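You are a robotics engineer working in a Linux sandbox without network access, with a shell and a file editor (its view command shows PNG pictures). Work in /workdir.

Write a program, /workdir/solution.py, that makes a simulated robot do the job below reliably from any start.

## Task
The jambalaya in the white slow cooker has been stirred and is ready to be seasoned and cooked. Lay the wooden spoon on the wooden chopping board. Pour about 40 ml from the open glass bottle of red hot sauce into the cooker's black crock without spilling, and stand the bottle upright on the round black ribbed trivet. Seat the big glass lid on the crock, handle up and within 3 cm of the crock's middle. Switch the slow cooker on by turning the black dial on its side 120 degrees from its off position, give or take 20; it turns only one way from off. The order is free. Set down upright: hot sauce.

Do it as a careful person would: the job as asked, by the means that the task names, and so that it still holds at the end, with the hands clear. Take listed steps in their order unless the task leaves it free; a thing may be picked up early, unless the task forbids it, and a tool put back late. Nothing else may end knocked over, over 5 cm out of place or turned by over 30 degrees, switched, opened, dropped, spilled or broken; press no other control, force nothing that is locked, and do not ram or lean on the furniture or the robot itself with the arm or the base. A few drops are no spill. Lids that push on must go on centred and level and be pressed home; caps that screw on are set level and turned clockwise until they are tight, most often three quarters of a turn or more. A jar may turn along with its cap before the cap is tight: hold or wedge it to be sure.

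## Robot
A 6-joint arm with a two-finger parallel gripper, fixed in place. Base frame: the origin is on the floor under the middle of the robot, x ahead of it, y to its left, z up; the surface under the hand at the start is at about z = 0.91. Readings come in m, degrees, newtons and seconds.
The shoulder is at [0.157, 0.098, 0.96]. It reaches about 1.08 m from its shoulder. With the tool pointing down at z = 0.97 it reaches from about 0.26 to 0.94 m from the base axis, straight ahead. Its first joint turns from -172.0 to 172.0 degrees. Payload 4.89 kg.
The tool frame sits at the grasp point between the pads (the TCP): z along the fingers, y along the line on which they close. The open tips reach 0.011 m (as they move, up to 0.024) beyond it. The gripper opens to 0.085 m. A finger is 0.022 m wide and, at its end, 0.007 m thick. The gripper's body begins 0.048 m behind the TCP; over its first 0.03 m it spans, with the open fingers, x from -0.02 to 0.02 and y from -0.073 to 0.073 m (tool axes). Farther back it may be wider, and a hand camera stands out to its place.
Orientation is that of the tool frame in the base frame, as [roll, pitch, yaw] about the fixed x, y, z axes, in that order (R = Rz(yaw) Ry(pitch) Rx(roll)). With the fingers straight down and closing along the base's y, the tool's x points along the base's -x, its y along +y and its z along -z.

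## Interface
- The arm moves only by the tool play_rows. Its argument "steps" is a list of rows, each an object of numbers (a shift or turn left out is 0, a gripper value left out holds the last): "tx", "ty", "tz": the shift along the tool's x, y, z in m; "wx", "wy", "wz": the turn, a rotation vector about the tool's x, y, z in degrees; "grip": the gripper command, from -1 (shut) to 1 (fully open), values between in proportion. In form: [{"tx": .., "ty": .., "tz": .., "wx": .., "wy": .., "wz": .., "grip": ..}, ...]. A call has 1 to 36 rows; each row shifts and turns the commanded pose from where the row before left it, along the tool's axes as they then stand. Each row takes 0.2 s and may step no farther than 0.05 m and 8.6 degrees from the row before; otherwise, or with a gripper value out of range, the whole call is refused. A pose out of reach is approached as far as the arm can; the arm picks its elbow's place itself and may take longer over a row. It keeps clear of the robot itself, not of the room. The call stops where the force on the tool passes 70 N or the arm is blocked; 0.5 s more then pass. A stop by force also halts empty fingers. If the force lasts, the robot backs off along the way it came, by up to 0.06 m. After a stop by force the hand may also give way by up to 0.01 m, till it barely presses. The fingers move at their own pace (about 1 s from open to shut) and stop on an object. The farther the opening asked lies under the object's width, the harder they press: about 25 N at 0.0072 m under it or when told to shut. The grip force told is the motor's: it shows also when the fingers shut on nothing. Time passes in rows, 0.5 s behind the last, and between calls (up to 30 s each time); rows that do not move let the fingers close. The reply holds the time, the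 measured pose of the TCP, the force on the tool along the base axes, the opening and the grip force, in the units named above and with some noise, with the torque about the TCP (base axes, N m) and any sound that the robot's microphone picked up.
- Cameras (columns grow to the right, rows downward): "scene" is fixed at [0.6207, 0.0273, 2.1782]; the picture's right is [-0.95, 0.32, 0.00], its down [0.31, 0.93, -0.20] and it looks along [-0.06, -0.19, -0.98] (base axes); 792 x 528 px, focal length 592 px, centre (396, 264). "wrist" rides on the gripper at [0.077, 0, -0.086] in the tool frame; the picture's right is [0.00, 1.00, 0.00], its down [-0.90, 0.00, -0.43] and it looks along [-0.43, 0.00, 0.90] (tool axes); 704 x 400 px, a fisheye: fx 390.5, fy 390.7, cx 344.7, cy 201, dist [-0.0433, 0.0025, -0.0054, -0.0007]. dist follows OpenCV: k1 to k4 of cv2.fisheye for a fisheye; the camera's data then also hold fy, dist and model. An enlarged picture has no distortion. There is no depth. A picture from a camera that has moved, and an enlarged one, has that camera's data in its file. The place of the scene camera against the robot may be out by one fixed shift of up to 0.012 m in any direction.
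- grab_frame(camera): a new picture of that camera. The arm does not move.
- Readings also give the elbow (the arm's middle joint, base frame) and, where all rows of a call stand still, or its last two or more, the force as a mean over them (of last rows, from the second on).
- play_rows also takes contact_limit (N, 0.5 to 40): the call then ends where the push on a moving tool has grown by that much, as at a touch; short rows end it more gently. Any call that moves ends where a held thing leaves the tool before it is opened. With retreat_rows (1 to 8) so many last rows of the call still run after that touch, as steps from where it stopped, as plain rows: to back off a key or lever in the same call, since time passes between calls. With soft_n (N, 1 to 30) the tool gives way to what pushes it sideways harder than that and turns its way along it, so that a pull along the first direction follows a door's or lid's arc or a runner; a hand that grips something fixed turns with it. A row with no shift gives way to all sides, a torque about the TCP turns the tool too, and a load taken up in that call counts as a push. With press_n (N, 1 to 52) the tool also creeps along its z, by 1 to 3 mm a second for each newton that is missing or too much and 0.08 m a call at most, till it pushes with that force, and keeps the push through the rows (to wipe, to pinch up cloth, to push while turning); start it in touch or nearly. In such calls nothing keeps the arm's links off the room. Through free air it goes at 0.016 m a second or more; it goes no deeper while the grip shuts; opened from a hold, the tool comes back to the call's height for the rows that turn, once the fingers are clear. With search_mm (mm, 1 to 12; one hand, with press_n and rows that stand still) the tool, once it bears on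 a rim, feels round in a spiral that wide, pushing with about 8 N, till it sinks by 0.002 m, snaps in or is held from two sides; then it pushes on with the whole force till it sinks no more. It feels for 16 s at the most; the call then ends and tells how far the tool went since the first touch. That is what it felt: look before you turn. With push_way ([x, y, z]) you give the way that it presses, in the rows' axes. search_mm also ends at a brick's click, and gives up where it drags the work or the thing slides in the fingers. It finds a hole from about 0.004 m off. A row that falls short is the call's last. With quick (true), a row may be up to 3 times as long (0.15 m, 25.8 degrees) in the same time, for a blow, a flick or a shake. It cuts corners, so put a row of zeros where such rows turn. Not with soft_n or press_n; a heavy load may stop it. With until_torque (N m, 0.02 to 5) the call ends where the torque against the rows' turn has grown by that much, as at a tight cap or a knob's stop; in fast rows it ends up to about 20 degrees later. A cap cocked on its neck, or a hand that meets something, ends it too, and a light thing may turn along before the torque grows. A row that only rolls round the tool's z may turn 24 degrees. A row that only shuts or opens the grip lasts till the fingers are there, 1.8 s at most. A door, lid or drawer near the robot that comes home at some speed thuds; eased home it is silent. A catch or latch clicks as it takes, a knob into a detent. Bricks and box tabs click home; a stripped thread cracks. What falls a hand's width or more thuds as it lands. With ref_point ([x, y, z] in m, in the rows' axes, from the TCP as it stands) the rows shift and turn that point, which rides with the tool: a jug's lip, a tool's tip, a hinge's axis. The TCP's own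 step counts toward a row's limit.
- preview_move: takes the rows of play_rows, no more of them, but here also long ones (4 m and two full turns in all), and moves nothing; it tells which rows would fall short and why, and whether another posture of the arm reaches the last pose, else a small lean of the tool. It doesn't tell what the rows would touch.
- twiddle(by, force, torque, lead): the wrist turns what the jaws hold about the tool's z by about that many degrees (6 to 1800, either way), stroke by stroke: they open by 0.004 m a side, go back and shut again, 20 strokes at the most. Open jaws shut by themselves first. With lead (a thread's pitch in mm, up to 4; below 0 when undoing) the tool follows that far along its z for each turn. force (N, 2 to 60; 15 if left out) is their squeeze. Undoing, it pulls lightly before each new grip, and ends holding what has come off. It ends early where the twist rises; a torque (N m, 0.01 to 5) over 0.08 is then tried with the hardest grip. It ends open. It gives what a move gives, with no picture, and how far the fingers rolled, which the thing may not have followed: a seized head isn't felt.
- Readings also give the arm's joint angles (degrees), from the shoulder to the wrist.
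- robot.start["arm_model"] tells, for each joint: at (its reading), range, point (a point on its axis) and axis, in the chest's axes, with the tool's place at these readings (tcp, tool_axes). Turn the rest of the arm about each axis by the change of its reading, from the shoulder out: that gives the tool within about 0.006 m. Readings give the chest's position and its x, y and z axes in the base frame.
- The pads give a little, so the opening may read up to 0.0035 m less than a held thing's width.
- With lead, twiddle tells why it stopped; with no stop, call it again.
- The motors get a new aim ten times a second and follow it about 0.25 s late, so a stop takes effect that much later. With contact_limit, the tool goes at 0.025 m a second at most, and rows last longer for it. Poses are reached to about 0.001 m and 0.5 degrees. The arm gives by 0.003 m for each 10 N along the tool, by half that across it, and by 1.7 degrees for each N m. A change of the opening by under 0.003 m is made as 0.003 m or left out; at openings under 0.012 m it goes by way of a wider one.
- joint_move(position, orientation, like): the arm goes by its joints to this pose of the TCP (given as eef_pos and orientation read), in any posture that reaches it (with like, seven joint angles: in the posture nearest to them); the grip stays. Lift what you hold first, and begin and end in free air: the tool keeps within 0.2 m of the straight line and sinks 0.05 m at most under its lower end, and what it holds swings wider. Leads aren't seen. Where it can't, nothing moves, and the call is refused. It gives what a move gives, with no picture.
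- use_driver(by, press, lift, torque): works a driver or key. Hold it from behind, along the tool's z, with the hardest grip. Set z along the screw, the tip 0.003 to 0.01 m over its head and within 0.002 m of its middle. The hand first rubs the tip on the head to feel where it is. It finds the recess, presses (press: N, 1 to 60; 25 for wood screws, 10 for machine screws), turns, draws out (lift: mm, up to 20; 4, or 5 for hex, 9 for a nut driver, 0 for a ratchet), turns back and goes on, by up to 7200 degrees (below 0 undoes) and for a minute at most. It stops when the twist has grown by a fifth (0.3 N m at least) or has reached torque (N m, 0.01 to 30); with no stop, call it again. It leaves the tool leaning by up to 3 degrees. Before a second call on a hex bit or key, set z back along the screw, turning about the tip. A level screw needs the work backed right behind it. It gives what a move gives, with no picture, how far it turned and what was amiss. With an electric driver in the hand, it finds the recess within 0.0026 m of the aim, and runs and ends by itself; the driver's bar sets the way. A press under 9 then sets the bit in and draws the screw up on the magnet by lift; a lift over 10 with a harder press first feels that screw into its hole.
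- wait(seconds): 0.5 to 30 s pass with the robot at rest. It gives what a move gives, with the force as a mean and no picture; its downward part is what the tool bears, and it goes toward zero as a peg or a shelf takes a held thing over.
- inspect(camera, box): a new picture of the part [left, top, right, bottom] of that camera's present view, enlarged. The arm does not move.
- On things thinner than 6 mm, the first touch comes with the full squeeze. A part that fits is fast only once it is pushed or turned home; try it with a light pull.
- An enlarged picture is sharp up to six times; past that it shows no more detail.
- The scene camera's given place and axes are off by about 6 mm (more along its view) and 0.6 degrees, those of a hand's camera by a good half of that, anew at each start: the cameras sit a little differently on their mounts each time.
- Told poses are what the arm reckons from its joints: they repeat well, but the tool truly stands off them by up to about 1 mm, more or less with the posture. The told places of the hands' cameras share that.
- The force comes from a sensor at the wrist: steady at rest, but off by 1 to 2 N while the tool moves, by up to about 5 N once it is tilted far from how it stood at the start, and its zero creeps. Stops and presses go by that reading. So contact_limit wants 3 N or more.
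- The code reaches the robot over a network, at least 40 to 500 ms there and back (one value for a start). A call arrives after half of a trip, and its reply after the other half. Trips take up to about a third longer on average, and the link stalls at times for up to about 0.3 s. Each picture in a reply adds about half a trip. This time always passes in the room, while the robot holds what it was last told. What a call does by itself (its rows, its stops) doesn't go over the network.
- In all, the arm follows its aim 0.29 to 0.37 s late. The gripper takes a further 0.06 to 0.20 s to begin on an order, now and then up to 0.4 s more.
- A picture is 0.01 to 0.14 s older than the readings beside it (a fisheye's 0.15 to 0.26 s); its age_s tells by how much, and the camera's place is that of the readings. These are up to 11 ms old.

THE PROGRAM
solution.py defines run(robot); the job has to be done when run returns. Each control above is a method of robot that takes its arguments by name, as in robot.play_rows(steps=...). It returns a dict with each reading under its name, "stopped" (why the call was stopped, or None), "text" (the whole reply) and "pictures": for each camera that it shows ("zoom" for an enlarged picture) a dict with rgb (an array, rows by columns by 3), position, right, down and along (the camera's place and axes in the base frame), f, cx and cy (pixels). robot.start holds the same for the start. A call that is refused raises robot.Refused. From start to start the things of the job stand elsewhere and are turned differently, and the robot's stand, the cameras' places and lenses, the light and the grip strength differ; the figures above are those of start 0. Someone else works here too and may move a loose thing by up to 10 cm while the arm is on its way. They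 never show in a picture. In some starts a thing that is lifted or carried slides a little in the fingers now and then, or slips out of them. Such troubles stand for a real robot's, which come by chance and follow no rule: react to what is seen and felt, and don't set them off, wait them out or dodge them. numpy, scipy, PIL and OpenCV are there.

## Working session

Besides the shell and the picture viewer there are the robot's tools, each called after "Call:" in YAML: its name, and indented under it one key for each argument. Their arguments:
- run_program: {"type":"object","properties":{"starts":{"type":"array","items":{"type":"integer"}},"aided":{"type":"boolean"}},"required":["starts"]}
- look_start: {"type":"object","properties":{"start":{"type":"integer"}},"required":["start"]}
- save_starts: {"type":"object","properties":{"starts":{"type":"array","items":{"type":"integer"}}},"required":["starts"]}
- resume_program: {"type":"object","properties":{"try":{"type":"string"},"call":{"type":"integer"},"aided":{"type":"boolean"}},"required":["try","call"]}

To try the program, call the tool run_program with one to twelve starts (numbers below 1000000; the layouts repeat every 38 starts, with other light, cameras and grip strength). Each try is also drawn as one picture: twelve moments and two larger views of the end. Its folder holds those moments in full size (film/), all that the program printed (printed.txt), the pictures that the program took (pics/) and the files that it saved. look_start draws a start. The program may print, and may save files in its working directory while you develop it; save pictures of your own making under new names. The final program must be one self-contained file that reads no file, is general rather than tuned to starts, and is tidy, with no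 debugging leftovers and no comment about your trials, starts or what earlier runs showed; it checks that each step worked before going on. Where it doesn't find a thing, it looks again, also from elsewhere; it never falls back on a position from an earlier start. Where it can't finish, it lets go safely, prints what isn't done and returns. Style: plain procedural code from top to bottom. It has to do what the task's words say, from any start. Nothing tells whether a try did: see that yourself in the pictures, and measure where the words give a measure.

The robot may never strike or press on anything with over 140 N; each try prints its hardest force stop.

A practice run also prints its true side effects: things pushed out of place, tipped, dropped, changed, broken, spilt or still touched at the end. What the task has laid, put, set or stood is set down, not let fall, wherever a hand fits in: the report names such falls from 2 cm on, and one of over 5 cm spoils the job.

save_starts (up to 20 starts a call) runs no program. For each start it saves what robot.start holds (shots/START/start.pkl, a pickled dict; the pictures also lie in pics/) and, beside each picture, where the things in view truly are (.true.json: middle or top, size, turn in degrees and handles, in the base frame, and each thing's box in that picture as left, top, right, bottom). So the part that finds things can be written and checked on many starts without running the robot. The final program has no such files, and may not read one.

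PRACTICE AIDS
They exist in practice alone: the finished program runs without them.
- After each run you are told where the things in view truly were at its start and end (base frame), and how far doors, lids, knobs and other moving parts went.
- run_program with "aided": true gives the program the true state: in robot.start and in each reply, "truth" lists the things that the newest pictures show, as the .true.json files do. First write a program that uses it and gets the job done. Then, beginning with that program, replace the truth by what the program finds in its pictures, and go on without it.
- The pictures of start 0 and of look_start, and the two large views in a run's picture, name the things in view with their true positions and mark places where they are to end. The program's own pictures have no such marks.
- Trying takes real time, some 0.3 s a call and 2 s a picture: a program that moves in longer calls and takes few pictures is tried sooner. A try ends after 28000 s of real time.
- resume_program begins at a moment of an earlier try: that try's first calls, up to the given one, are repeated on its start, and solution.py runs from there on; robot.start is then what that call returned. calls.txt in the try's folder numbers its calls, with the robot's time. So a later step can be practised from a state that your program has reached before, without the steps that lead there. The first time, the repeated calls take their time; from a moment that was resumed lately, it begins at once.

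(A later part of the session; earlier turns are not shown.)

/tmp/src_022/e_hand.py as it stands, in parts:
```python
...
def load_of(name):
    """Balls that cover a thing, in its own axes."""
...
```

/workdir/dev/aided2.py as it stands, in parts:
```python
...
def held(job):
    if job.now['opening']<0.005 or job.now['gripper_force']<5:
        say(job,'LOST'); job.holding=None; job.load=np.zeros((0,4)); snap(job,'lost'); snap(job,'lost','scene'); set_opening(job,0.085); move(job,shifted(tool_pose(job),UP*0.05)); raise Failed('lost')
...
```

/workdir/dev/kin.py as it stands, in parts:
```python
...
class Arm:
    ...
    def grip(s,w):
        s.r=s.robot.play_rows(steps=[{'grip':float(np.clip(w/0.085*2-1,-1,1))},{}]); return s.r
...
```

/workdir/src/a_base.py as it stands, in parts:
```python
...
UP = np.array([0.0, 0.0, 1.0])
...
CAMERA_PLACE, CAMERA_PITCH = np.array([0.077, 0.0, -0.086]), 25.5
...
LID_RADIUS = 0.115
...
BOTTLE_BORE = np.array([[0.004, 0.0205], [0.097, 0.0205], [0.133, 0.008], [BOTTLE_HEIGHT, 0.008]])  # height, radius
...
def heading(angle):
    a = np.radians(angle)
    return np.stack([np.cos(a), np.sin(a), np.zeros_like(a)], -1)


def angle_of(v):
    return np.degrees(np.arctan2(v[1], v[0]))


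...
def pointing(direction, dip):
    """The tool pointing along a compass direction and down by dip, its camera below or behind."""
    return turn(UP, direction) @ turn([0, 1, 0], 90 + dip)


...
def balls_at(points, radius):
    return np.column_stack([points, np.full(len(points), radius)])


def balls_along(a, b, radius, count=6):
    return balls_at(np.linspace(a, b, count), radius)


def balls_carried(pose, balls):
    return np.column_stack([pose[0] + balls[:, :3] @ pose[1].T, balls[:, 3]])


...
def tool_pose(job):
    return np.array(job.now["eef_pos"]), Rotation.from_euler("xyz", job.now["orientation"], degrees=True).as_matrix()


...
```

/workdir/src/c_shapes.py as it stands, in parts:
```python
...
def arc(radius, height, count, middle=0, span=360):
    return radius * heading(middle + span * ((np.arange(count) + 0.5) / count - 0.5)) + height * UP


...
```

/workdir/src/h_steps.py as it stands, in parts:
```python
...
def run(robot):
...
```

```bash
cd /workdir && cat src/c_shapes.py src/d_look.py
```

```text
# ---------------------------------------------------------------- what the things look like
# A shape is a list of terms (weight, map, inner, outer), with probe points in the thing's own axes.
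# The map should be high at the inner points and low at the outer ones; either may be None.

def across(points, normals, gaps):
    """Pairs of probes on the two sides of an outline, at several gaps from it."""
    reach = np.reshape(gaps, (-1, 1, 1)) * np.broadcast_to(normals, np.shape(points))
    return (points - reach).reshape(-1, 3), (points + reach).reshape(-1, 3)


def arc(radius, height, count, middle=0, span=360):
    return radius * heading(middle + span * ((np.arange(count) + 0.5) / count - 0.5)) + height * UP


def rim(radius, height, gaps, count=24, middle=0, span=360):
    return across(arc(radius, height, count, middle, span), arc(1, 0, count, middle, span), gaps)


def sides(stations, gaps):
    """Probes across the two sides of an outline that is given as rows of (x, half width, z)."""
    stations = np.asarray(stations, float)
    normals = np.repeat([[0, 1, 0], [0, -1, 0]], len(stations), axis=0)
    return across(np.vstack([stations, stations * [1, -1, 1]]), normals, gaps)


def ends(x, ys, z, gaps):
    """Probes across the two ends of an outline."""
    points = np.array([[sign * x, y, z] for sign in (1, -1) for y in ys])
    return across(points, np.sign(points) * [1, 0, 0], gaps)


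def crock_shape():
    handles = np.vstack([arc(r, h, 3, a, 20) for a in (0, 180) for r, h in ((0.143, 0.195), (0.165, 0.135))])
    return [(0.7, "dark", *rim(CROCK_RADIUS, 0.193, [0.0015, 0.004, 0.009, 0.018, 0.035])),
            (0.1, "dark", arc(0.118, 0.195, 12), None), (0.05, "red", arc(0.06, 0.17, 12), None),
            (0.1, "dark", handles, None), (0.05, "red", None, arc(0.16, 0.193, 12))]


def spoon_shape(against):
    """The bowl lies toward +x, and is stained red."""
    x = np.linspace(-0.14, 0.14, 15)
    half = np.interp(x, [-0.15, 0, 0.04, 0.07, 0.1, 0.12, 0.15], [0.0105, 0.0095, 0.0135, 0.025, 0.029, 0.0275, 0.013])
    spine = np.column_stack([x, 0 * x, 0 * x + 0.005])
    outline = spine + np.outer(half, [0, 1, 0])
    stain = np.linspace([0.06, 0, 0.005], [0.11, 0, 0.005], 8)
    return [(0.4, against, *sides(outline, [0.002, 0.005, 0.009])), (0.15, "wood", spine, None),
            (0.2, against, np.vstack([spine, spine]), sides(outline, [0.016])[1]),
            (0.1, against, *ends(0.15, [-0.004, 0.004], 0.005, [0.003, 0.008, 0.016])),
            (0.15, "stain", stain, stain * [-1, 1, 1] + [0.105, 0, 0])]


def board_shape():
    gaps = [0.006, 0.016, 0.03]
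    edge = [[x, BOARD_WIDTH / 2 - 0.004, BOARD_TOP] for x in np.linspace(-0.15, 0.15, 8)]
    face = np.array([[x, y, BOARD_TOP] for x in np.linspace(-0.13, 0.13, 4) for y in (-0.07, 0, 0.07)])
    return [(0.45, "wood", *sides(edge, gaps)), (0.1, "wood", face, None),
            (0.45, "wood", *ends(BOARD_LENGTH / 2 - 0.004, np.linspace(-0.1, 0.1, 6), BOARD_TOP, gaps))]


def trivet_shape():
    face = np.vstack([arc(0.03, TRIVET_TOP, 5), arc(0.06, TRIVET_TOP, 11)])
    return [(0.85, "dark", *rim(TRIVET_RADIUS, 0.014, [0.003, 0.008, 0.016])), (0.1, "dark", face, None),
            (0.05, "red", None, face)]


def bottle_shape():
    """The camera stands toward +x. The body is red from foot to label, and the clear neck wears a red ring."""
    gaps = [0.0015, 0.004, 0.008]
    wall = [[0, 0.022, h] for h in (0.005, 0.01, 0.014, 0.03, 0.045, 0.06, 0.075, 0.083)]
    body = np.vstack([arc(0.02, h, 3, 0, 120) for h in (0.008, 0.03, 0.055, 0.08)])
    return [(0.4, "red", *sides(wall, gaps)), (0.1, "red", body, None),
            (0.25, "red", *across(arc(0.02, 0.003, 7, 0, 120), arc(0.7, -0.7, 7, 0, 120), gaps)),
            (0.1, "red", arc(0.02, 0.07, 5, 0, 120), arc(0.008, 0.145, 5, 0, 120)),
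            (0.15, "red", arc(0.0125, 0.167, 7, 0, 160), None)]


def lid_shape():
    """The dark plate under the handle, and the faint rim."""
    rim_points = arc(LID_RADIUS - 0.002, 0.004, 36)
    return [(0.6, "dark", *rim(0.034, 0.031, [0.002, 0.005, 0.011, 0.02], 16)),
            (0.15, "dim", rim_points, arc(LID_RADIUS + 0.01, 0.0, 36)),
            (0.15, "dim", rim_points, arc(LID_RADIUS - 0.012, 0.009, 36)),
            (0.1, "dark", None, np.vstack([arc(0.065, 0.025, 12), arc(0.09, 0.015, 12)]))]


def seated_lid_shape():
    """On the black crock, the lid's steel rim is a bright ring."""
    ring = arc(0.112, 0.006, 36)
    return [(0.25, "shade", arc(0.112 + gap, 0.006, 36), ring) for gap in (-0.011, -0.006, 0.006, 0.011)]


def handle_shape():
    """The lid's handle is an arch that spans along x."""
    spokes = heading(np.linspace(15, 165, 25))[:, [0, 2, 1]]
    arch = 0.045 * UP + 0.026 * spokes
    tube = np.vstack([arch + 0.003 * way for way in (spokes, -spokes, heading(90), heading(-90))])
    return [(1.0, "dark", tube, None)]


def dial_shape():
    """In the dial's axes: z points out of the cooker and x up. A dark display lies just below the dial."""
    return [(0.5, "dark", *rim(0.025, 0.003, [0.0007, 0.002, 0.005], 24, 0, 270)),
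            (0.35, "shade", *rim(0.025, 0.003, [0.005, 0.012], 24, 0, 250)),
            (0.15, "dark", arc(0.012, 0.015, 10), None)]


def foot_shape():
    """The foot of the held bottle, with the camera toward +x."""
    gaps, wall = [0.0005, 0.0012, 0.003], np.linspace([0.003, 0.0215, 0.006], [0.003, 0.0215, 0.013], 6)
    return [(0.5, "red", *across(arc(0.021, 0.004, 11, 0, 120), -UP, gaps)), (0.5, "red", *sides(wall, gaps))]


def wet_foot_shape():
    """The end of the sauce in a tipped bottle, between the directions x and y."""
    return [(1.0, "red", *across(arc(0.0205, 0.004, 15, 20, 120), -UP, [0.0007, 0.002, 0.004]))]


def fingers_shape():
    """The ends and inner edges of the open pads, in the tool's axes."""
    gaps, half = [0.0006, 0.0015, 0.003], FULL_OPENING / 2
    tips = [[x, sign * (half + y), 0.009] for sign in (1, -1)
            for x, y in ((0.011, 0.005), (0.011, 0.002), (0.007, 0), (0.002, 0), (-0.003, 0), (-0.008, 0))]
    edges = [[-0.011, sign * half, z] for sign in (1, -1) for z in np.linspace(-0.015, 0.006, 6)]
    return [(0.5, "dark", *across(tips, [0, 0, 1], gaps)), (0.5, "dark", *across(edges, [-1, 0, 0], gaps))]


def shape_of(name, place):
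    if name == "spoon":
        return spoon_shape("wood" if on_crock(place) else "dim")
    if name == "lid":
        return seated_lid_shape() if on_crock(place) else lid_shape()
    return {"crock": crock_shape, "board": board_shape, "trivet": trivet_shape, "bottle": bottle_shape}[name]()


# ---------------------------------------------------------------- finding

def likeness(picture, shape, places, rotations):
    """For each pose, how much the picture looks like the shape there (up to 1), and the share in view."""
    total, seen = 0, 0
    for weight, name, inner, outer in shape:
        value = np.mean([sign * sample(picture, name, places[:, None] + points @ np.swapaxes(rotations, -1, -2))
                         for sign, points in ((1, inner), (-1, outer)) if points is not None], axis=0)
        total = total + weight * np.nan_to_num(np.clip(value, -1, 1)).mean(axis=1)
        seen = seen + weight * np.isfinite(value).mean(axis=1)
    return total / np.sqrt(np.maximum(seen, 0.01)), seen


def refine(picture, shape, pose, shifts, turns=(), spread=1):
    """Shift and turn a pose till the shape fits best: first by up to spread of the given steps, then by ever less."""
    ways = np.array([[*shift, 0, 0, 0] for shift in shifts] + [[0, 0, 0, *spin] for spin in turns])
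    size = 1.0
    for _ in range(25):
        steps = (np.indices([2 * spread + 1] * len(ways)).reshape(len(ways), -1).T + spread) % (2 * spread + 1) - spread
        moves = size * steps @ ways
        places = pose[0] + moves[:, :3]
        rotations = Rotation.from_rotvec(moves[:, 3:], degrees=True).as_matrix() @ pose[1]
        scores, seen = likeness(picture, shape, places, rotations)
        best, spread = scores.argmax(), 1
        pose = places[best], rotations[best]
        size *= 0.5 if best == 0 else 0.9
        if size < 0.05:
            break
    return SimpleNamespace(pose=pose, place=pose[0], score=scores[best], seen=seen[best])


def refine_ring(picture, fit):
    """The lid may ride on the crock's rim, raised and tilted.
    Only a bright ring counts: the bare crock has faint ones."""
    view = axes(fit.place - picture["position"], UP).T * [[0.003], [0.003], [0.007]]
    fit = refine(picture, seated_lid_shape(), fit.pose, view, 3 * np.eye(3)[:2], spread=2)
    fit.score *= 1 - np.mean(sample(picture, "shade", fit.place + arc(0.112, 0.006, 36) @ fit.pose[1].T) > 1.2)
    return fit


def in_frame(picture, points, margin):
    size = np.array(picture["rgb"].shape[1::-1])
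    return (np.abs(project(picture, points) / size - 0.5) < 0.5 + margin).all(axis=-1)


def search(picture, name, middle, reach, keep=3):
    """The best fits of an upright thing within reach of a place and at its height, best first."""
    step, yaws = {"crock": (0.025, range(0, 180, 30)), "spoon": (0.012, range(0, 360, 8)),
                  "board": (0.035, range(0, 180, 20)), "trivet": (0.02, None), "bottle": (0.01, None),
                  "lid": (0.007, None)}[name]
    shape = shape_of(name, middle)
    places = np.mgrid[-reach:reach + step:step, -reach:reach + step:step, 0:1].reshape(3, -1).T
    places = middle + places[np.linalg.norm(places, axis=1) <= reach + step]
    places = places[(np.hypot(*(places - SHOULDER)[:, :2].T) > 0.2) & in_frame(picture, places, 0.1)]
    if not len(places):
        return []
    to_camera = angle_of((picture["position"] - places).T)
    turnings = [np.full(len(places), yaw) for yaw in yaws] if yaws else [to_camera]
    scores = np.array([likeness(picture, shape, places, turn(UP, turning))[0] for turning in turnings])
    fits = []
    for _ in range(keep):
        k, best = np.unravel_index(scores.argmax(), scores.shape)
        shifts = step / 2 * heading(to_camera[best] + np.array([0, 90]))
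        turns = [UP * yaws.step / 2] if yaws else []
        fit = refine(picture, shape, standing(places[best], turnings[k][best]), shifts, turns)
        fits.append(refine_ring(picture, fit) if name == "lid" and on_crock(middle) else fit)
        scores[:, np.linalg.norm(places - places[best], axis=1) < 0.05] = -9
    return sorted(fits, key=lambda fit: -fit.score)


def handle_direction(picture, place):
    """Which way the handle of the lid spans, from the part of it that shows beyond its dark plate."""
    plate = place + np.vstack([arc(radius, 0.03, 30) for radius in (0.01, 0.02, 0.03)])
    picture = masked(picture, np.column_stack([plate, np.full(len(plate), 0.007)]))
    yaws = np.arange(0, 180, 2)
    scores, seen = likeness(picture, handle_shape(), np.tile(place, (len(yaws), 1)), turn(UP, yaws))
    return yaws[ndimage.gaussian_filter1d(scores * np.sqrt(seen), 2, mode="wrap").argmax()]


# ---------------------------------------------------------------- looking

def look(job, camera="wrist", box=None):
    """A new picture with its maps. Whenever the hand camera sees the open fingers, they tell how it sits on its mount."""
    pause(job)
    reply = job.robot.inspect(camera=camera, box=box) if box else job.robot.grab_frame(camera=camera)
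    picture = with_maps(reply["pictures"]["zoom" if box else camera])
    if camera == "wrist":
        tool = tool_pose(job)
        if job.now["opening"] > FULL_OPENING - 0.001:
            fit = refine(picture, fingers_shape(), tool, 0.002 * tool[1].T, spread=5)
            if fit.score > job.mount_score:
                job.mount, job.mount_score = tool[1].T @ (tool[0] - fit.place), fit.score
        picture["position"] = picture["position"] + tool[1] @ job.mount
    return picture


def scene_guesses(job, name, picture):
    """The places within the arm's reach where the scene camera sees the like of a thing, likeliest first."""
    hidden = [robot_balls(job)]
    if "crock" in job.things and name != "crock":
        hidden.append(balls_along(job.things["crock"][0] + 0.12 * UP, job.things["crock"][0] + 0.17 * UP, 0.15, 2))
    reach = 0.95 if name in ("crock", "board") else 0.82
    fits = search(masked(picture, np.vstack(hidden)), name, SHOULDER * [1, 1, 0] + COUNTER * UP, reach, keep=5)
    return [fit.pose for fit in fits if fit.score > 0.2]


def guesses(job, name):
    """Where to look for a thing: where it was, where the scene camera sees its like, and then all round."""
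    if name in job.things:
        yield job.things[name]
    if name in ("spoon", "lid") and "crock" in job.things:
        yield shifted(job.things["crock"], (CROCK_TOP if name == "spoon" else LID_SEAT) * UP)
    yield from scene_guesses(job, name, look(job, "scene"))
    for radius in (0.65, 0.38):
        for angle in (0, -35, -70, 35, 70):
            yield standing(SHOULDER * [1, 1, 0] + COUNTER * UP + radius * heading(angle))


def viewpoint(job, name, place, side=0):
    """A pose, well above the counter, from which the hand camera sees a thing at a place; past the bottle, if that is held."""
    target = place + UP * {"crock": CROCK_TOP, "bottle": 0.06, "lid": 0.04}.get(name, 0)
    steepest = 42 if job.holding or name in ("bottle", "lid") else 62
    side += job.side + 30 * ("bottle" in (name, job.holding))
    asides = (0.6, -0.6) if job.holding else (0,)
    options = []
    for nearer, flatter, swing, aside in product((0, 0.05), (0, 10), range(-60, 121, 10), asides):
        direction, slope = bearing(target) + swing, steepest - flatter
        distance = (0.44 if name == "board" else 0.37) - nearer
        eye = target - distance * pointing(direction, slope) @ [0, aside, 1]
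        rotation = pointing(direction, 60 if job.holding else slope + CAMERA_PITCH)
        tcp = eye - rotation @ CAMERA_PLACE
        cramped = max(0.4 - apart(tcp - HAND / 2 * rotation[:, 2], SHOULDER), 0)
        options.append((abs(swing - side) + 1200 * nearer + 6 * flatter + 1000 * cramped, (tcp, rotation)))
    return roomiest(job, [[pose] for _, pose in sorted(options, key=lambda option: option[0])])[0]


def behind_cooker(job, picture, place):
    sight = balls_along(picture["position"], place, 0, 30)
    return "crock" in job.things and gap_to_post(sight, job.things["crock"][0], COOKER_RADIUS, CROCK_TOP) < 0


def spot(job, name, picture, guess=None, least=0.42):
    """Find a thing in a picture near a guess, or near where it was, and note where it is.
    Returns how far off that was, or None if nothing there has the least likeness to it."""
    place, rotation = guess or job.things[name]
    fits = search(masked(picture, robot_balls(job)), name, place, 0.16)
    if name != "crock" and not on_crock(place):
        fits = [fit for fit in fits if not behind_cooker(job, picture, fit.place)]
    if not fits or fits[0].score < least:
        return None
    off = apart(fits[0].place, place)
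    if name == "lid":
        job.things[name] = fits[0].place, rotation
    elif name != "crock" or not job.holding or off > 0.035:  # An empty hand gets the better view of the crock.
        job.things[name] = fits[0].pose
    return off


def still_there(job, name, within):
    """Look from here whether a thing is still in its place."""
    off = spot(job, name, look(job), least=0.3)
    return off is not None and off < within


def find(job, name):
    """Look, from changing sides, till a thing is near the middle of the hand camera's picture. Returns that picture."""
    for guess, side in zip(guesses(job, name), cycle((0, 40, -40))):
        for _ in range(3):
            try:
                travel(job, viewpoint(job, name, guess[0], side))
            except NoRoom:
                break
            picture = look(job)
            off = spot(job, name, picture, guess, 0.55 if name == "spoon" else 0.42)
            if off is None:
                break
            if off < 0.05:
                return picture
            guess = job.things[name]
    raise Failed(f"the {name} was not found")
```

```bash
cd /workdir && cat src/e_hand.py src/f_pour.py src/g_dial.py
```

```text
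# ---------------------------------------------------------------- taking and putting

def load_of(name):
    """Balls that cover a thing, in its own axes."""
    if name == "spoon":
        return np.vstack([balls_along([-0.14, 0, 0], [0.05, 0, 0], 0.016, 16), balls_along([0.07, 0, 0], [0.125, 0, 0], 0.033)])
    if name == "bottle":
        return np.vstack([balls_along(0.01 * UP, 0.11 * UP, 0.025, 11), balls_along(0.13 * UP, 0.175 * UP, 0.015)])
    return np.vstack([np.column_stack([arc(LID_RADIUS - 0.003, 0.004, 48), np.full(48, 0.007)]), [[0, 0, 0.036, 0.036]]])


def grasps(job, name):
    """The ways to grasp a thing, best first, each as the poses by which the hand comes in."""
    place, rotation = job.things[name]
    direction = bearing(place) + wrap(angle_of(rotation[:, 0]) - bearing(place), 180)
    if name == "spoon":
        point = place + 0.02 * rotation[:, 0] + UP * (0.017 if on_crock(place) else 0.024)
        ways, back, up = [(direction, dip) for dip in (90, 80, 70)], 0.055, 0.14
    elif name == "bottle":
        point = place + BOTTLE_GRASP * UP
        ways, back, up = [(bearing(place) + swing, 30) for swing in BOTTLE_SWINGS], 0.12, 0.04
    else:
        point = place + 0.066 * UP
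        ways, back, up = [(direction + flip, dip) for dip in (70, 80) for flip in (0, 180)], 0.04, 0.11
    options = []
    for direction, dip in ways:
        rotation = pointing(direction, dip)
        above, near = point - back * heading(direction) + up * UP, point - 0.05 * rotation[:, 2]
        grasp = point - 0.005 * (name == "bottle") * heading(direction)
        options.append([(tcp, rotation) for tcp in (above, (above + near) / 2, near, grasp)])
    return options


def approach(job, name):
    """Bring the open fingers round a thing, looking on the way whether it is still there."""
    how = dict(enough=0.025, without=[name, "crock"] if name == "spoon" else [name], tips=False)
    travel(job, roomiest(job, grasps(job, name), **how)[0])
    if not still_there(job, name, 0.03):
        raise Failed(f"the {name} is no longer where it was")
    above, *stages, grasp = roomiest(job, grasps(job, name), **how)
    travel(job, above)
    planned = job.things[name]
    for pose in stages:
        if move(job, pose, 0.015):
            raise Failed(f"the hand met something on its way to the {name}")
        if not still_there(job, name, 0.1 if name == "spoon" else 0.015):
            raise Failed(f"the {name} is no longer where it was")
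        job.things[name] = planned
    set_opening(job, FULL_OPENING if name == "bottle" else 0.06)
    if move(job, grasp, 0.005, contact_limit=6):
        rise = (tool_pose(job)[0] - grasp[0] + 0.005) * UP
        if name != "spoon" or rise[2] > 2 * BOARD_TOP:
            raise Failed(f"the fingers met the {name} too early")
        move(job, shifted(grasp, rise))  # The fingertips have met the board, and closing makes them longer.
        job.things[name] = shifted(planned, rise)


def take(job, name):
    """Find a thing, grasp it and lift it."""
    picture = find(job, name)
    place = job.things[name][0]
    if name == "lid" and not on_crock(place):
        job.things[name] = standing(place, handle_direction(picture, place))
    approach(job, name)
    set_opening(job, 0)
    tool, balls = tool_pose(job), load_of(name)
    job.holding, job.grip = name, compose(inverse(tool), job.things[name])
    job.load = np.column_stack([job.grip[0] + balls[:, :3] @ job.grip[1].T, balls[:, 3]])
    if not well_held(job):
        raise Failed(f"the fingers did not close on the {name} as they should")
    if move(job, shifted(tool, 0.08 * UP), 0.006):
        raise Failed(f"the {name} did not come up")


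def holding_at(job, pose):
    """The tool's pose for what it holds to have this pose."""
    return compose(pose, inverse(job.grip))


def facing(job, place, direction):
    """The upright pose of the held thing at a place, with the tool pointing along a compass direction."""
    return standing(place, direction + 90 - angle_of(job.grip[1][1]))


def check_lean(job):
    """The bottle can turn between the pads. Note how it is held now, from how near the camera its foot is."""
    picture = look(job)
    place, rotation = compose(tool_pose(job), job.grip)
    rotation = axes(rotation[:, 2], picture["position"] - place)
    view = axes(place - picture["position"], rotation[:, 2]).T * [[0.0015], [0.0005], [0.004]]
    fit = refine(picture, foot_shape(), (place, rotation), view, spread=12)
    if fit.score > 0.5:
        nearer, _, higher = rotation.T @ (fit.place - place)
        job.grip = compose((np.zeros(3), turn([0, 1, 0], angle_of([BOTTLE_GRASP - higher, nearer]))), job.grip)


def lower(job, goal):
    """Lower the held thing toward the tool's goal. Returns whether something came to bear it about there."""
    touched = move(job, shifted(goal, -0.008 * UP), 0.004, contact_limit=10 if job.holding == "lid" else 5)
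    return bool(touched) and tool_pose(job)[0][2] < goal[0][2] + 0.035


def let_go(job):
    """Open the fingers and draw back from between things."""
    set_opening(job, FULL_OPENING if job.holding in ("bottle", None) else 0.055)
    job.holding, job.load = None, np.zeros((0, 4))
    move(job, drawn_back(tool_pose(job), 0.09), 0.012)
    set_opening(job, FULL_OPENING)


def put(job, places, support=None):
    """Set the held thing down in the first of some poses for which the arm has room.
    Let go of it only when it is borne, and its support is seen to be under it."""
    name = job.holding
    goals = [holding_at(job, pose) for pose in places]
    options = [[shifted(goal, 0.06 * UP), goal, drawn_back(goal, 0.09)] for goal in goals]
    above, goal, _ = roomiest(job, options, enough=0.025, tips=False)
    travel(job, above)
    if not lower(job, goal) or (support and not still_there(job, support, 0.05)):
        move(job, above, 0.01)
        raise Failed(f"the {name} did not come to rest where it should")
    job.things[name] = compose(goal, job.grip)
    let_go(job)


def put_back(job):
    """After a mishap, set down what is still held where it came from, or else right here, and clear the hand."""
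    if job.holding == "bottle" and well_held(job):
        check_lean(job)
    for way_back in (True, True, False):
        try:
            if job.holding and job.now["opening"] > 0.003:
                goal = holding_at(job, job.things[job.holding])
                if way_back and apart(goal[0], tool_pose(job)[0]) > 0.015:
                    travel(job, shifted(goal, 0.11 * UP))
                here = tool_pose(job)
                lower(job, shifted(here, (goal[0] - here[0]) * UP))
            break
        except (Failed, job.robot.Refused) as trouble:
            print(trouble)
    if job.holding or tool_pose(job)[0][2] < COUNTER + 0.2 or job.now["opening"] < FULL_OPENING - 0.005:
        let_go(job)


# ---------------------------------------------------------------- the sauce

def volume(tilt, level):
    """The sauce in the tipped bottle when its surface is at this level above the middle of the foot."""
    h, t = np.linspace(BOTTLE_BORE[0, 0], BOTTLE_HEIGHT, 360), np.radians(tilt)
    r = np.interp(h, *BOTTLE_BORE.T)
    y = np.clip((level - h * np.cos(t)) / np.sin(t) / r, -1, 1)
    return 1e6 * (h[-1] - h[0]) * (r * r * (np.pi - np.arccos(y) + y * np.sqrt(1 - y * y))).mean()


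def tilt_for(amount, height, below):
    """The tilt at which so much sauce reaches a point at a height in the bottle, so far below its axis."""
    tilts = np.arange(60, 97, 0.1)
    levels = height * np.cos(np.radians(tilts)) - below * np.sin(np.radians(tilts))
    return tilts[np.abs([volume(tilt, level) - amount for tilt, level in zip(tilts, levels)]).argmin()]


def bottle_tilt(job):
    return np.degrees(np.arccos(np.clip(compose(tool_pose(job), job.grip)[1][2, 2], -1, 1)))


def sauce_left(job):
    """How much sauce the tipped bottle holds, from where the bare glass above its label turns from red to clear.
    None if no such edge shows."""
    picture = look(job, box=[145, 0, 545, 400])
    place, rotation = compose(tool_pose(job), job.grip)
    toward = rotation.T @ (picture["position"] - place)
    x, y = rotation @ heading(angle_of(toward)), rotation @ heading(angle_of(toward) + 90)
    foot = np.column_stack([x, -np.sign(y[2]) * y, rotation[:, 2]])
    fit = refine(picture, wet_foot_shape(), (place, foot), [0.002 * rotation[:, 2]], spread=12)
    if fit.score < 0.3:
        raise Failed("the bottle has slid too far in the fingers")
    place = fit.place
    eye = rotation.T @ (picture["position"] - place)
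    wall = np.vstack([arc(np.interp(h, *BOTTLE_BORE.T), h, 120, angle_of(eye), 110) for h in np.linspace(0.095, 0.103, 5)])
    rays = wall[:, None] + (wall - eye)[:, None] * np.linspace(0, 0.5, 100)[:, None]
    inside = np.hypot(rays[..., 0], rays[..., 1]) < np.interp(rays[..., 2], *BOTTLE_BORE.T) + 1e-6
    lowest = np.where(inside, rays @ rotation[2], np.inf).min(axis=1)
    tint = sample(picture, "tint", place + wall @ rotation.T).clip(0, 0.45)
    levels = np.arange(lowest.min() + 0.0015, lowest.max() - 0.0015, 0.00005)
    offsets = (levels[:, None] - lowest[np.isfinite(tint)]) / 0.001
    weights = offsets * np.exp(-offsets ** 2 / 2)
    under, over = (w @ tint[np.isfinite(tint)] / (w.sum(axis=1) + 1e-9) for w in (weights.clip(0), (-weights).clip(0)))
    edge = (under - over).argmax()
    if under[edge] - over[edge] < 0.15:
        return None
    return volume(bottle_tilt(job), levels[edge])


def pouring(job, direction, tilt):
    """The tool's pose with the bottle's mouth over the crock and the bottle tipped about a compass direction."""
    rotation = turn(heading(direction), tilt) @ facing(job, UP, direction + 5)[1]
    height = CROCK_TOP + 0.09 + 0.2 * max(np.cos(np.radians(tilt)), 0) ** 1.5
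    mouth = job.things["crock"][0] + 0.02 * heading(direction + 90) + height * UP
    return holding_at(job, (mouth - BOTTLE_HEIGHT * rotation[:, 2], rotation))


def tip(job, direction, tilt):
    now = bottle_tilt(job)
    if follow(job, [pouring(job, direction, t) for t in np.linspace(now, tilt, int(abs(tilt - now) / 3) + 2)[1:]]):
        raise Failed("the bottle could not be tipped")


def gauge(job, direction, expected):
    """Measure the sauce, with the bottle tipped so that it comes up to the shoulder but stays short of the neck."""
    for _ in range(7):
        tip(job, direction, tilt_for(expected, BOTTLE_BORE[2, 0], 0.014))
        pause(job, 1.5)
        left = sauce_left(job)
        if left and abs(left - expected) < 8:
            return left
        expected = left or max(expected - 15, 30)
    raise Failed("the sauce's level cannot be seen")


def pour(job):
    """Pour in rounds, each a little steeper, and measure what is left in the bottle after each."""
    find(job, "crock")
    directions = bearing(job.things["crock"][0]) + np.array([55, 60, 50, 65, 45, 70, 75, 80, 40])
    options = [[pouring(job, direction, tilt) for tilt in (0, 30, 60, 80, 96)] for direction in directions]
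    chosen = roomiest(job, options, enough=0.02)
    direction = next(direction for direction, poses in zip(directions, options) if poses is chosen)
    travel(job, chosen[0])
    try:
        left = gauge(job, direction, 125)
        job.sauce = job.sauce or left
        # The thick sauce stops running while it stands above the lip, so the first round gives about half the dose.
        tilt = tilt_for(job.sauce - DOSE - 5, *BOTTLE_BORE[-1])
        for _ in range(10):
            job.poured = job.sauce - left
            if job.poured > DOSE - DOSE_SLACK:
                return
            tip(job, direction, tilt)
            pause(job, 6)
            tilt, before = bottle_tilt(job), left
            left = gauge(job, direction, max(before - DOSE / 2, job.sauce - DOSE))
            if left > before + 6:
                raise Failed("the sauce's level does not make sense")
            tilt += (left - job.sauce + DOSE) / ML_PER_DEGREE
        raise Failed("too little sauce comes out")
    finally:
        tip(job, direction, 0)


# ---------------------------------------------------------------- the dial

def dial_at(job, angle):
    """The pose of a dial on the cooker's side at this compass angle: z points out and x up."""
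    return job.things["crock"][0] + DIAL_HEIGHT * UP + COOKER_RADIUS * heading(angle), axes(heading(angle), UP)


def spot_dial(job, picture):
    """The dial's pose, if it shows on the side of the cooker that faces the camera."""
    middle = job.things["crock"][0]
    dials = [dial_at(job, angle_of(picture["position"] - middle) + angle) for angle in np.arange(-60, 60, 1.5)]
    scores = likeness(picture, dial_shape(), *map(np.array, zip(*dials)))[0]
    dial = dials[scores.argmax()]
    fit = refine(picture, dial_shape(), dial, 0.002 * dial[1].T[:2], spread=2)
    return (fit.place, axes((fit.place - middle) * [1, 1, 0], UP)) if fit.score > 0.55 else None


def find_dial(job):
    """Look round the cooker till the dial shows."""
    find(job, "crock")
    middle = job.things["crock"][0]
    for side in (125, 180, 235, 105):
        target, options = dial_at(job, bearing(middle) + side)[0], []
        for distance, slope in ((0.3, 40), (0.27, 40), (0.3, 50), (0.25, 50)):
            for swing in (0, 15, -15, 30, -30):
                direction = bearing(middle) + side + 180 + swing
                rotation = pointing(direction, slope + CAMERA_PITCH)
                options.append([(target - distance * pointing(direction, slope)[:, 2] - rotation @ CAMERA_PLACE, rotation)])
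        try:
            travel(job, roomiest(job, options)[0])
        except NoRoom:
            continue
        dial = spot_dial(job, masked(look(job), robot_balls(job)))
        if dial:
            return dial
    raise Failed("the dial was not found")


def pointer_angle(picture, dial):
    """Where the dial's white pointer stands, clockwise from straight up."""
    angles = np.arange(0, 360, 2)
    line = np.stack([arc(radius, 0.0185 - 0.2 * radius, len(angles), 179, 360) for radius in np.linspace(0.007, 0.018, 8)])
    shade = np.sort(sample(picture, "shade", dial[0] + line @ dial[1].T), axis=0)[3:].mean(axis=0)
    shade = ndimage.gaussian_filter1d(shade, 2, mode="wrap")
    if not np.median(shade) - shade.min() > 1.5:
        raise Failed("the dial's pointer cannot be seen")
    return -angles[shade.argmin()]


def on_dial(dial, dip, angle):
    """The tool's pose with its pads on the dial's sides, coming from above by dip, and turned clockwise by angle."""
    out, t = dial[1][:, 2], np.radians(dip)
    rotation = turn(-out, angle) @ pointing(angle_of(-out), dip)
    slant = rotation[:, 2] - out * (rotation[:, 2] @ out)
    return dial[0] + out * (0.0205 * np.cos(t) + 0.011 * np.sin(t) + 0.002) - 0.014 * slant, rotation


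def dial_reach(job, dial):
    """The dip and the first angle for strokes of 30 degrees that leave the arm the most room, and a pose to look from."""
    ways = [(dip, first) for dip in (25, 30, 35) for first in (-10, -20, 0, 10, 20, 30)]
    options = [[on_dial(dial, dip, first + angle) for angle in (0, 15, 30)] for dip, first in ways]
    options = [[shifted(drawn_back(poses[0], 0.06), 0.02 * UP)] + poses for poses in options]
    chosen = roomiest(job, options, enough=0.015, tips=False)
    return *next(way for way, poses in zip(ways, options) if poses is chosen), chosen[0]


def read_dial(job, dial):
    """Look at the dial from close by. Returns its pose and its pointer's angle."""
    travel(job, dial_reach(job, dial)[2])
    picture = look(job)
    dial = spot_dial(job, picture)
    if not dial:
        raise Failed("the dial does not show from close by")
    return (np.append(dial[0][:2], COUNTER + DIAL_HEIGHT), dial[1]), pointer_angle(picture, dial)


def turn_dial(job, dial, by):
    """Turn the dial clockwise in short strokes, since the counter leaves the hand little room to roll."""
    dip, first, _ = dial_reach(job, dial)
    strokes = int(np.ceil(abs(by) / 31))
    angles = first + 15 + np.linspace(-0.5, 0.5, 11) * by / strokes
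    stroke = [on_dial(dial, dip, angle) for angle in angles]
    set_opening(job, 0.06)
    stop = move(job, shifted(stroke[0], 0.025 * dial[1][:, 2]), 0.01) or move(job, stroke[0], 0.005, contact_limit=8)
    for count in range(strokes):
        if stop:
            break
        set_opening(job, 0)
        stop = abs(job.now["opening"] - 2 * DIAL_RADIUS) > 0.005 or follow(job, stroke[1:])
        set_opening(job, 0.06)
        if not stop and count + 1 < strokes:
            stop = follow(job, stroke[-3::-2])
    move(job, shifted(tool_pose(job), 0.03 * dial[1][:, 2]), 0.01)
    set_opening(job, FULL_OPENING)
    if stop:
        raise Failed("the fingers did not sit well on the dial")
```

```bash
cd /workdir && cat src/h_steps.py; cat dev/mk.sh
```

```text
# ---------------------------------------------------------------- the job

def together(job, name, other, within):
    """Look at a thing, and whether the middle of another is within some distance of its own."""
    picture = find(job, name)
    return spot(job, other, picture) is not None and apart(job.things[name][0], job.things[other][0]) < within


def lay_spoon(job):
    find(job, "crock")
    find(job, "board")
    take(job, "spoon")
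    place, rotation = job.things["board"]
    direction = bearing(place) + wrap(angle_of(rotation[:, 0]) - bearing(place), 180)
    put(job, [facing(job, place + BOARD_TOP * UP - nearer * heading(bearing(place)), direction + flip)
              for nearer in (0, 0.025) for flip in (0, 180)])
    if not together(job, "spoon", "board", 0.05):
        raise Failed("the spoon is not well on the board")


def season(job):
    take(job, "bottle")
    if job.poured <= DOSE - DOSE_SLACK:
        pour(job)
    find(job, "trivet")
    check_lean(job)
    place = job.things["trivet"][0] + TRIVET_TOP * UP
    put(job, [facing(job, place, bearing(place) + swing) for swing in BOTTLE_SWINGS], "trivet")
    if not together(job, "bottle", "trivet", 0.04):
        raise Failed("the bottle does not stand well on the trivet")


def cover(job):
    if "spoon" not in job.things or on_crock(job.things["spoon"][0]):
        raise Failed("the spoon is in the lid's way")
    find(job, "crock")
    take(job, "lid")
    place = job.things["crock"][0] + LID_SEAT * UP
    put(job, [facing(job, place, bearing(place) + swing) for swing in (0, 15, -15, 30)], "crock")
    if not together(job, "crock", "lid", 0.012):
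        raise Failed("the lid is not seated")


def switch_on(job):
    dial = find_dial(job)
    for _ in range(4):
        dial, angle = read_dial(job, dial)
        if job.dial_off is None:
            job.dial_off = angle
        missing = wrap(job.dial_off + DIAL_TURN - angle)
        if abs(missing) < DIAL_SLACK:
            return travel(job, viewpoint(job, "crock", job.things["crock"][0]))
        turn_dial(job, dial, missing)
    raise Failed("the dial does not follow")


def run(robot):
    job = SimpleNamespace(robot=robot, now=robot.start, things={}, side=0, mount=np.zeros(3), mount_score=0.5,
                          holding=None, grip=None, load=np.zeros((0, 4)), sauce=None, poured=0.0, dial_off=None)
    scene = look(job, "scene")
    for name in ("crock", "board", "trivet", "bottle", "lid"):
        for pose in scene_guesses(job, name, scene)[:1]:
            job.things[name] = pose
    steps = [(lay_spoon, "spoon on the board"), (season, "sauce poured and bottle on the trivet"),
             (cover, "lid on the crock"), (switch_on, "cooker switched on")]
    undone = []
    for step, aim in steps:
        for job.side in (0, 0, 40, -40, 20, -20):
            try:
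                step(job)
                break
            except (Failed, robot.Refused) as trouble:
                print(trouble)
                put_back(job)
        else:
            undone.append(aim)
    print(f"Not done: {'; '.join(undone)}." if undone else "Done.", f"{job.poured:.0f} ml were poured.")
#!/bin/sh
# mk.sh [dev]
cd /workdir; cat src/[a-y]_*.py > solution.py
[ "$1" = dev ] && cat dev/spy.py >> solution.py
python -c "import ast;ast.parse(open('solution.py').read())"; wc solution.py
```

```bash
cd /workdir && cat > /tmp/tidy2.py <<'EOF'
def sub(path, old, new):
    s = open(path).read()
    assert s.count(old) == 1, (path, old, s.count(old))
    open(path, 'w').write(s.replace(old, new))
D='src/d_look.py'
import subprocess
print(subprocess.run("grep -n 'handle_direction\\|def look' src/*.py", shell=True, capture_output=True, text=True).stdout)
sub(D, "np.column_stack([plate, np.full(len(plate), 0.007)])", "balls_at(plate, 0.007)")
sub(D, '"""A new picture with its maps. Whenever the hand camera sees the open fingers, they tell how it sits on its mount."""',
 '"""A new picture with its maps. The open fingers, where they show, tell how the hand camera sits on its mount."""')
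sub(D, '"""A pose, well above the counter, from which the hand camera sees a thing at a place; past the bottle, if that is held."""',
 '"""A pose high above the counter from which the hand camera sees a thing at a place, past what the hand holds."""')
E='src/e_hand.py'
sub(E, "        return np.vstack([balls_along([-0.14, 0, 0], [0.05, 0, 0], 0.016, 16), balls_along([0.07, 0, 0], [0.125, 0, 0], 0.033)])",
 "        return np.vstack([balls_along([-0.14, 0, 0], [0.05, 0, 0], 0.016, 16),\n                          balls_along([0.07, 0, 0], [0.125, 0, 0], 0.033)])")
sub(E, "np.vstack([np.column_stack([arc(LID_RADIUS - 0.003, 0.004, 48), np.full(48, 0.007)]), [[0, 0, 0.036, 0.036]]])",
 "np.vstack([balls_at(arc(LID_RADIUS - 0.003, 0.004, 48), 0.007), [[0, 0, 0.036, 0.036]]])")
sub(E, "    tool, balls = tool_pose(job), load_of(name)\n", "    tool = tool_pose(job)\n")
sub(E, "np.column_stack([job.grip[0] + balls[:, :3] @ job.grip[1].T, balls[:, 3]])", "balls_carried(job.grip, load_of(name))")
F='src/f_pour.py'
sub(F, "    wall = np.vstack([arc(np.interp(h, *BOTTLE_BORE.T), h, 120, angle_of(eye), 110) for h in np.linspace(0.095, 0.103, 5)])\n",
 "    heights = np.linspace(0.095, 0.103, 5)\n    wall = np.vstack([arc(np.interp(h, *BOTTLE_BORE.T), h, 120, angle_of(eye), 110) for h in heights])\n"
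 "    # A point of the wall looks red if the line of sight through it dips under the sauce's surface inside the bottle.\n")
G='src/g_dial.py'
sub(G, "                options.append([(target - distance * pointing(direction, slope)[:, 2] - rotation @ CAMERA_PLACE, rotation)])\n",
 "                eye = target - distance * pointing(direction, slope)[:, 2]\n                options.append([(eye - rotation @ CAMERA_PLACE, rotation)])\n")
sub(G, "np.stack([arc(radius, 0.0185 - 0.2 * radius, len(angles), 179, 360) for radius in np.linspace(0.007, 0.018, 8)])",
 "np.stack([radius * heading(angles) + (0.0185 - 0.2 * radius) * UP for radius in np.linspace(0.007, 0.018, 8)])")
sub(G, '"""The dip and the first angle for strokes of 30 degrees that leave the arm the most room, and a pose to look from."""',
 '"""The dip and first angle that leave the arm most room for strokes of 30 degrees, and a pose to look from."""')
EOF
python /tmp/tidy2.py; awk 'length>120 {print FILENAME": "FNR": "length}' src/*.py; dev/mk.sh; cd dev && time python fake.py 0 0 | tail -5
```

```text
src/d_look.py:3:def handle_direction(picture, place):
src/d_look.py:14:def look(job, camera="wrist", box=None):
src/e_hand.py:65:        job.things[name] = standing(place, handle_direction(picture, place))

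src/g_dial.py: 45: 121
 1169  7214 55141 solution.py
      rows 716 room 0.010 ('tip<ftip<gauge<pour', array([ -51.,   36.,   57.,   -6.,   18., -104.])) 1.5s
36  Done. 38 ml were poured.
      rows 725 room 0.010 ('tip<ftip<pour<season', array([ -42.,   41.,   49.,   -8.,   22., -102.])) 1.3s
37  Done. 38 ml were poured.
      rows 713 room 0.010 ('tip<ftip<pour<season', array([ -45.,   32.,   62.,   -1.,   24., -101.])) 1.8s
real	1m4.512s
user	1m3.106s
sys	0m0.137s
```

```bash
cd /workdir && python - <<'EOF'
p='src/g_dial.py'
s=open(p).read()
old="    line = np.stack([radius * heading(angles) + (0.0185 - 0.2 * radius) * UP for radius in np.linspace(0.007, 0.018, 8)])"
assert old in s
s=s.replace(old,"    line = np.stack([r * heading(angles) + (0.0185 - 0.2 * r) * UP for r in np.linspace(0.007, 0.018, 8)])")
open(p,'w').write(s)
import numpy as np
a=179+360*((np.arange(180)+0.5)/180-0.5)
print(a[:3],a[-2:])
EOF
awk 'length>120 {print FILENAME": "FNR": "length}' src/*.py; dev/mk.sh; cp -r src /tmp/src_tidy1; cat dev/brief.sh; sed -n 1,80p dev/spy.py
```

```text
[0. 2. 4.] [356. 358.]
 1169  7214 55126 solution.py
#!/bin/sh
# brief.sh 'runs/020*' : the notable lines of each try
for d in $1; do echo "=== $d"; grep -v "tip \|dial reach\|heard click" $d/printed.txt | awk '/ spot /{ for(i=1;i<=NF;i++) if($i=="off"){o=$(i+1);s=$(i+2)}; if(o=="None"||s<0.55||o>0.03||$5!="None)") print; next} {print}' | cut -c1-200; done


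# ---------------------------------------------------------------- development only: logging against the truth
import pickle,sys,traceback
np.set_printoptions(suppress=True,linewidth=200,precision=3)
NAMES={'stoneware crock':'crock','bamboo spoon':'spoon','chopping board':'board','hot sauce bottle':'bottle','trivet':'trivet','glass lid':'lid','heat dial':'dial'}
def _stack():
    f=sys._getframe(); out=[]; job=None; name=''
    while f:
        if 'job' in f.f_locals and f.f_code.co_name not in('_stack','w','<genexpr>','<listcomp>'):
            job=f.f_locals['job']; out.append(f.f_code.co_name)
            if not name and f.f_code.co_name in('find','take'): name=f.f_locals['name']
        f=f.f_back
    return [o for o in out if o not in('look','pause','follow','move','run')],name,job
class Spy:
    def __init__(s,robot):
        s.robot=robot; s.Refused=robot.Refused; s.start=robot.start; s.T={}; s.calls=[]; s.pics=[]; s.n=0; s.last={}; s.now=robot.start
        s.take('start',robot.start)
    def take(s,name,r):
        for t in r.get('truth',[]) or []:
            if t['name'] in NAMES: s.T[NAMES[t['name']]]={**s.T.get(NAMES[t['name']],{}),**t}
        if 'eef_pos' in r: s.now=r
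        stack,thing,job=_stack(); where='<'.join(stack)
        tag=(stack[0] if stack else 'start')+'_'+thing+('+'+job.holding if job and job.holding else '')
        now={k:v for k,v in s.now.items() if k not in('pictures','truth','arm_model','text')}
        s.calls.append((s.n,name+' '+where,now,dict(s.T)))
        st=job and {k:pickle.loads(pickle.dumps(v)) for k,v in vars(job).items() if k not in('robot','now')}
        for cam,c in (r.get('pictures') or {}).items(): s.pics.append((tag+':'+cam,c,dict(s.T),now,s.n,st))
        tcp=np.array(now['eef_pos']); R=Rotation.from_euler('xyz',now['orientation'],degrees=True).as_matrix()
        for k,t in s.T.items():
            if k=='dial': continue
            p=np.array(t['top'] if k in('board','trivet') else t['centre']); rel=R.T@(p-tcp); held=bool(job and job.holding==k and now['gripper_force']>5)
            if k in s.last:
                p0,rel0,held0,t0,tcp0=s.last[k]
                if held and held0:
                    if np.linalg.norm(rel-rel0)>0.0035: print(f'   !! call {s.n} t={now["time_s"]} {where} {k} SLID in hand',(rel-rel0).round(4),'tilt',t.get('tilt'),'foot',t.get('foot_top_z'))
                elif np.linalg.norm(p-p0)>0.0035 and not (held and not held0) and not (held0 and np.linalg.norm(p-p0)<0.009): print(f'   !! call {s.n} t={now["time_s"]} {name} {where} {k} MOVED',p0,'->',p,'yaw',t0['yaw'],t['yaw'],'tilt',t.get('tilt'),'held',held0,held,'tcp',tcp0,tcp,'dist %.3f %.3f'%(np.linalg.norm(tcp0-p0),np.linalg.norm(tcp-p0)))
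            s.last[k]=(p,rel,held,t,tcp)
        if r.get('heard'): print(f'   .. call {s.n} heard',r['heard'])
        if r.get('stopped'): print(f'   .. call {s.n} {where} tcp',tcp,r['stopped'][:70],now['ft_force'],now['opening'])
        s.n+=1
    def __getattr__(s,name):
        f=getattr(s.robot,name)
        def g(**kw):
            r=f(**kw); s.take(name,r); return r
        return g
    def save(s):
        pickle.dump(s.pics,open('log.pkl','wb')); pickle.dump(s.calls,open('calls.pkl','wb'))
def _watch(fn,after):
    f=globals()[fn]
    def w(*a,**k):
        r=f(*a,**k); after(r,*a); return r
    globals()[fn]=w
_fits=[None]
_watch('search',lambda r,*a:_fits.__setitem__(0,r))
def _spot(r,job,name,picture,guess=None,*a):
    t=job.robot.T.get(name); f=_fits[0]; s=f'{job.robot.n} spot {name} (hold {job.holding}) off {r if r is None else round(r,3)} '+(' '.join('%.2f'%x.score for x in f))+(' seen %.2f'%f[0].seen if f else '')
    if t and f:
        e=(f[0].place-np.array(t.get('centre',t.get('top'))))[:2]; d=unit((f[0].place-picture['position'])[:2])
        s+=' err along %.1f side %.1f'%(e@d*1e3,(d[0]*e[1]-d[1]*e[0])*1e3)+(' yaw %.1f'%wrap(angle_of(f[0].pose[1][:,0])-t['yaw'],360 if name=='spoon' else 180) if name in('spoon','board','crock') else '')
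    print(s)
_watch('spot',_spot)
_watch('handle_direction',lambda r,*a:print('   handle',r,'true',SPY.T.get('lid',{}).get('yaw',np.nan)%180))
_watch('sauce_left',lambda r,job:print(f'{job.robot.n} sauce',r and round(r,1),'tilt %.1f'%np.degrees(np.arccos(compose(tool_pose(job),job.grip)[1][2,2])),'true tilt',SPY.T.get('bottle',{}).get('tilt')))
_watch('tip',lambda r,job,d,t:print('      tip %.1f'%t))
_watch('pointer_angle',lambda r,*a:print('   pointer',wrap(r+90),'true',SPY.T.get('dial',{}).get('now')))
_watch('dial_reach',lambda r,job,d:print('      dial reach',r[:2]))
_watch('take',lambda r,job,n,*a:print(f'{job.robot.n} took {n} width',job.now['opening'],'force',job.now['gripper_force'],'mount',job.mount*1e3,'%.2f'%job.mount_score))
_watch('put',lambda r,job,*p:print(f'{job.robot.n} put t=',job.now['time_s']))
_run=run
def run(robot):
    global SPY
    SPY=Spy(robot)
    try: _run(SPY)
    finally: SPY.save()
_lean=check_lean
def check_lean(job):
    g=job.grip; m=bottle_tilt(job); _lean(job); print('   lean %.1f'%turn_between(g[1],job.grip[1])[1],'true %.0f'%(SPY.T.get('bottle',{}).get('tilt',np.nan)-m))
```

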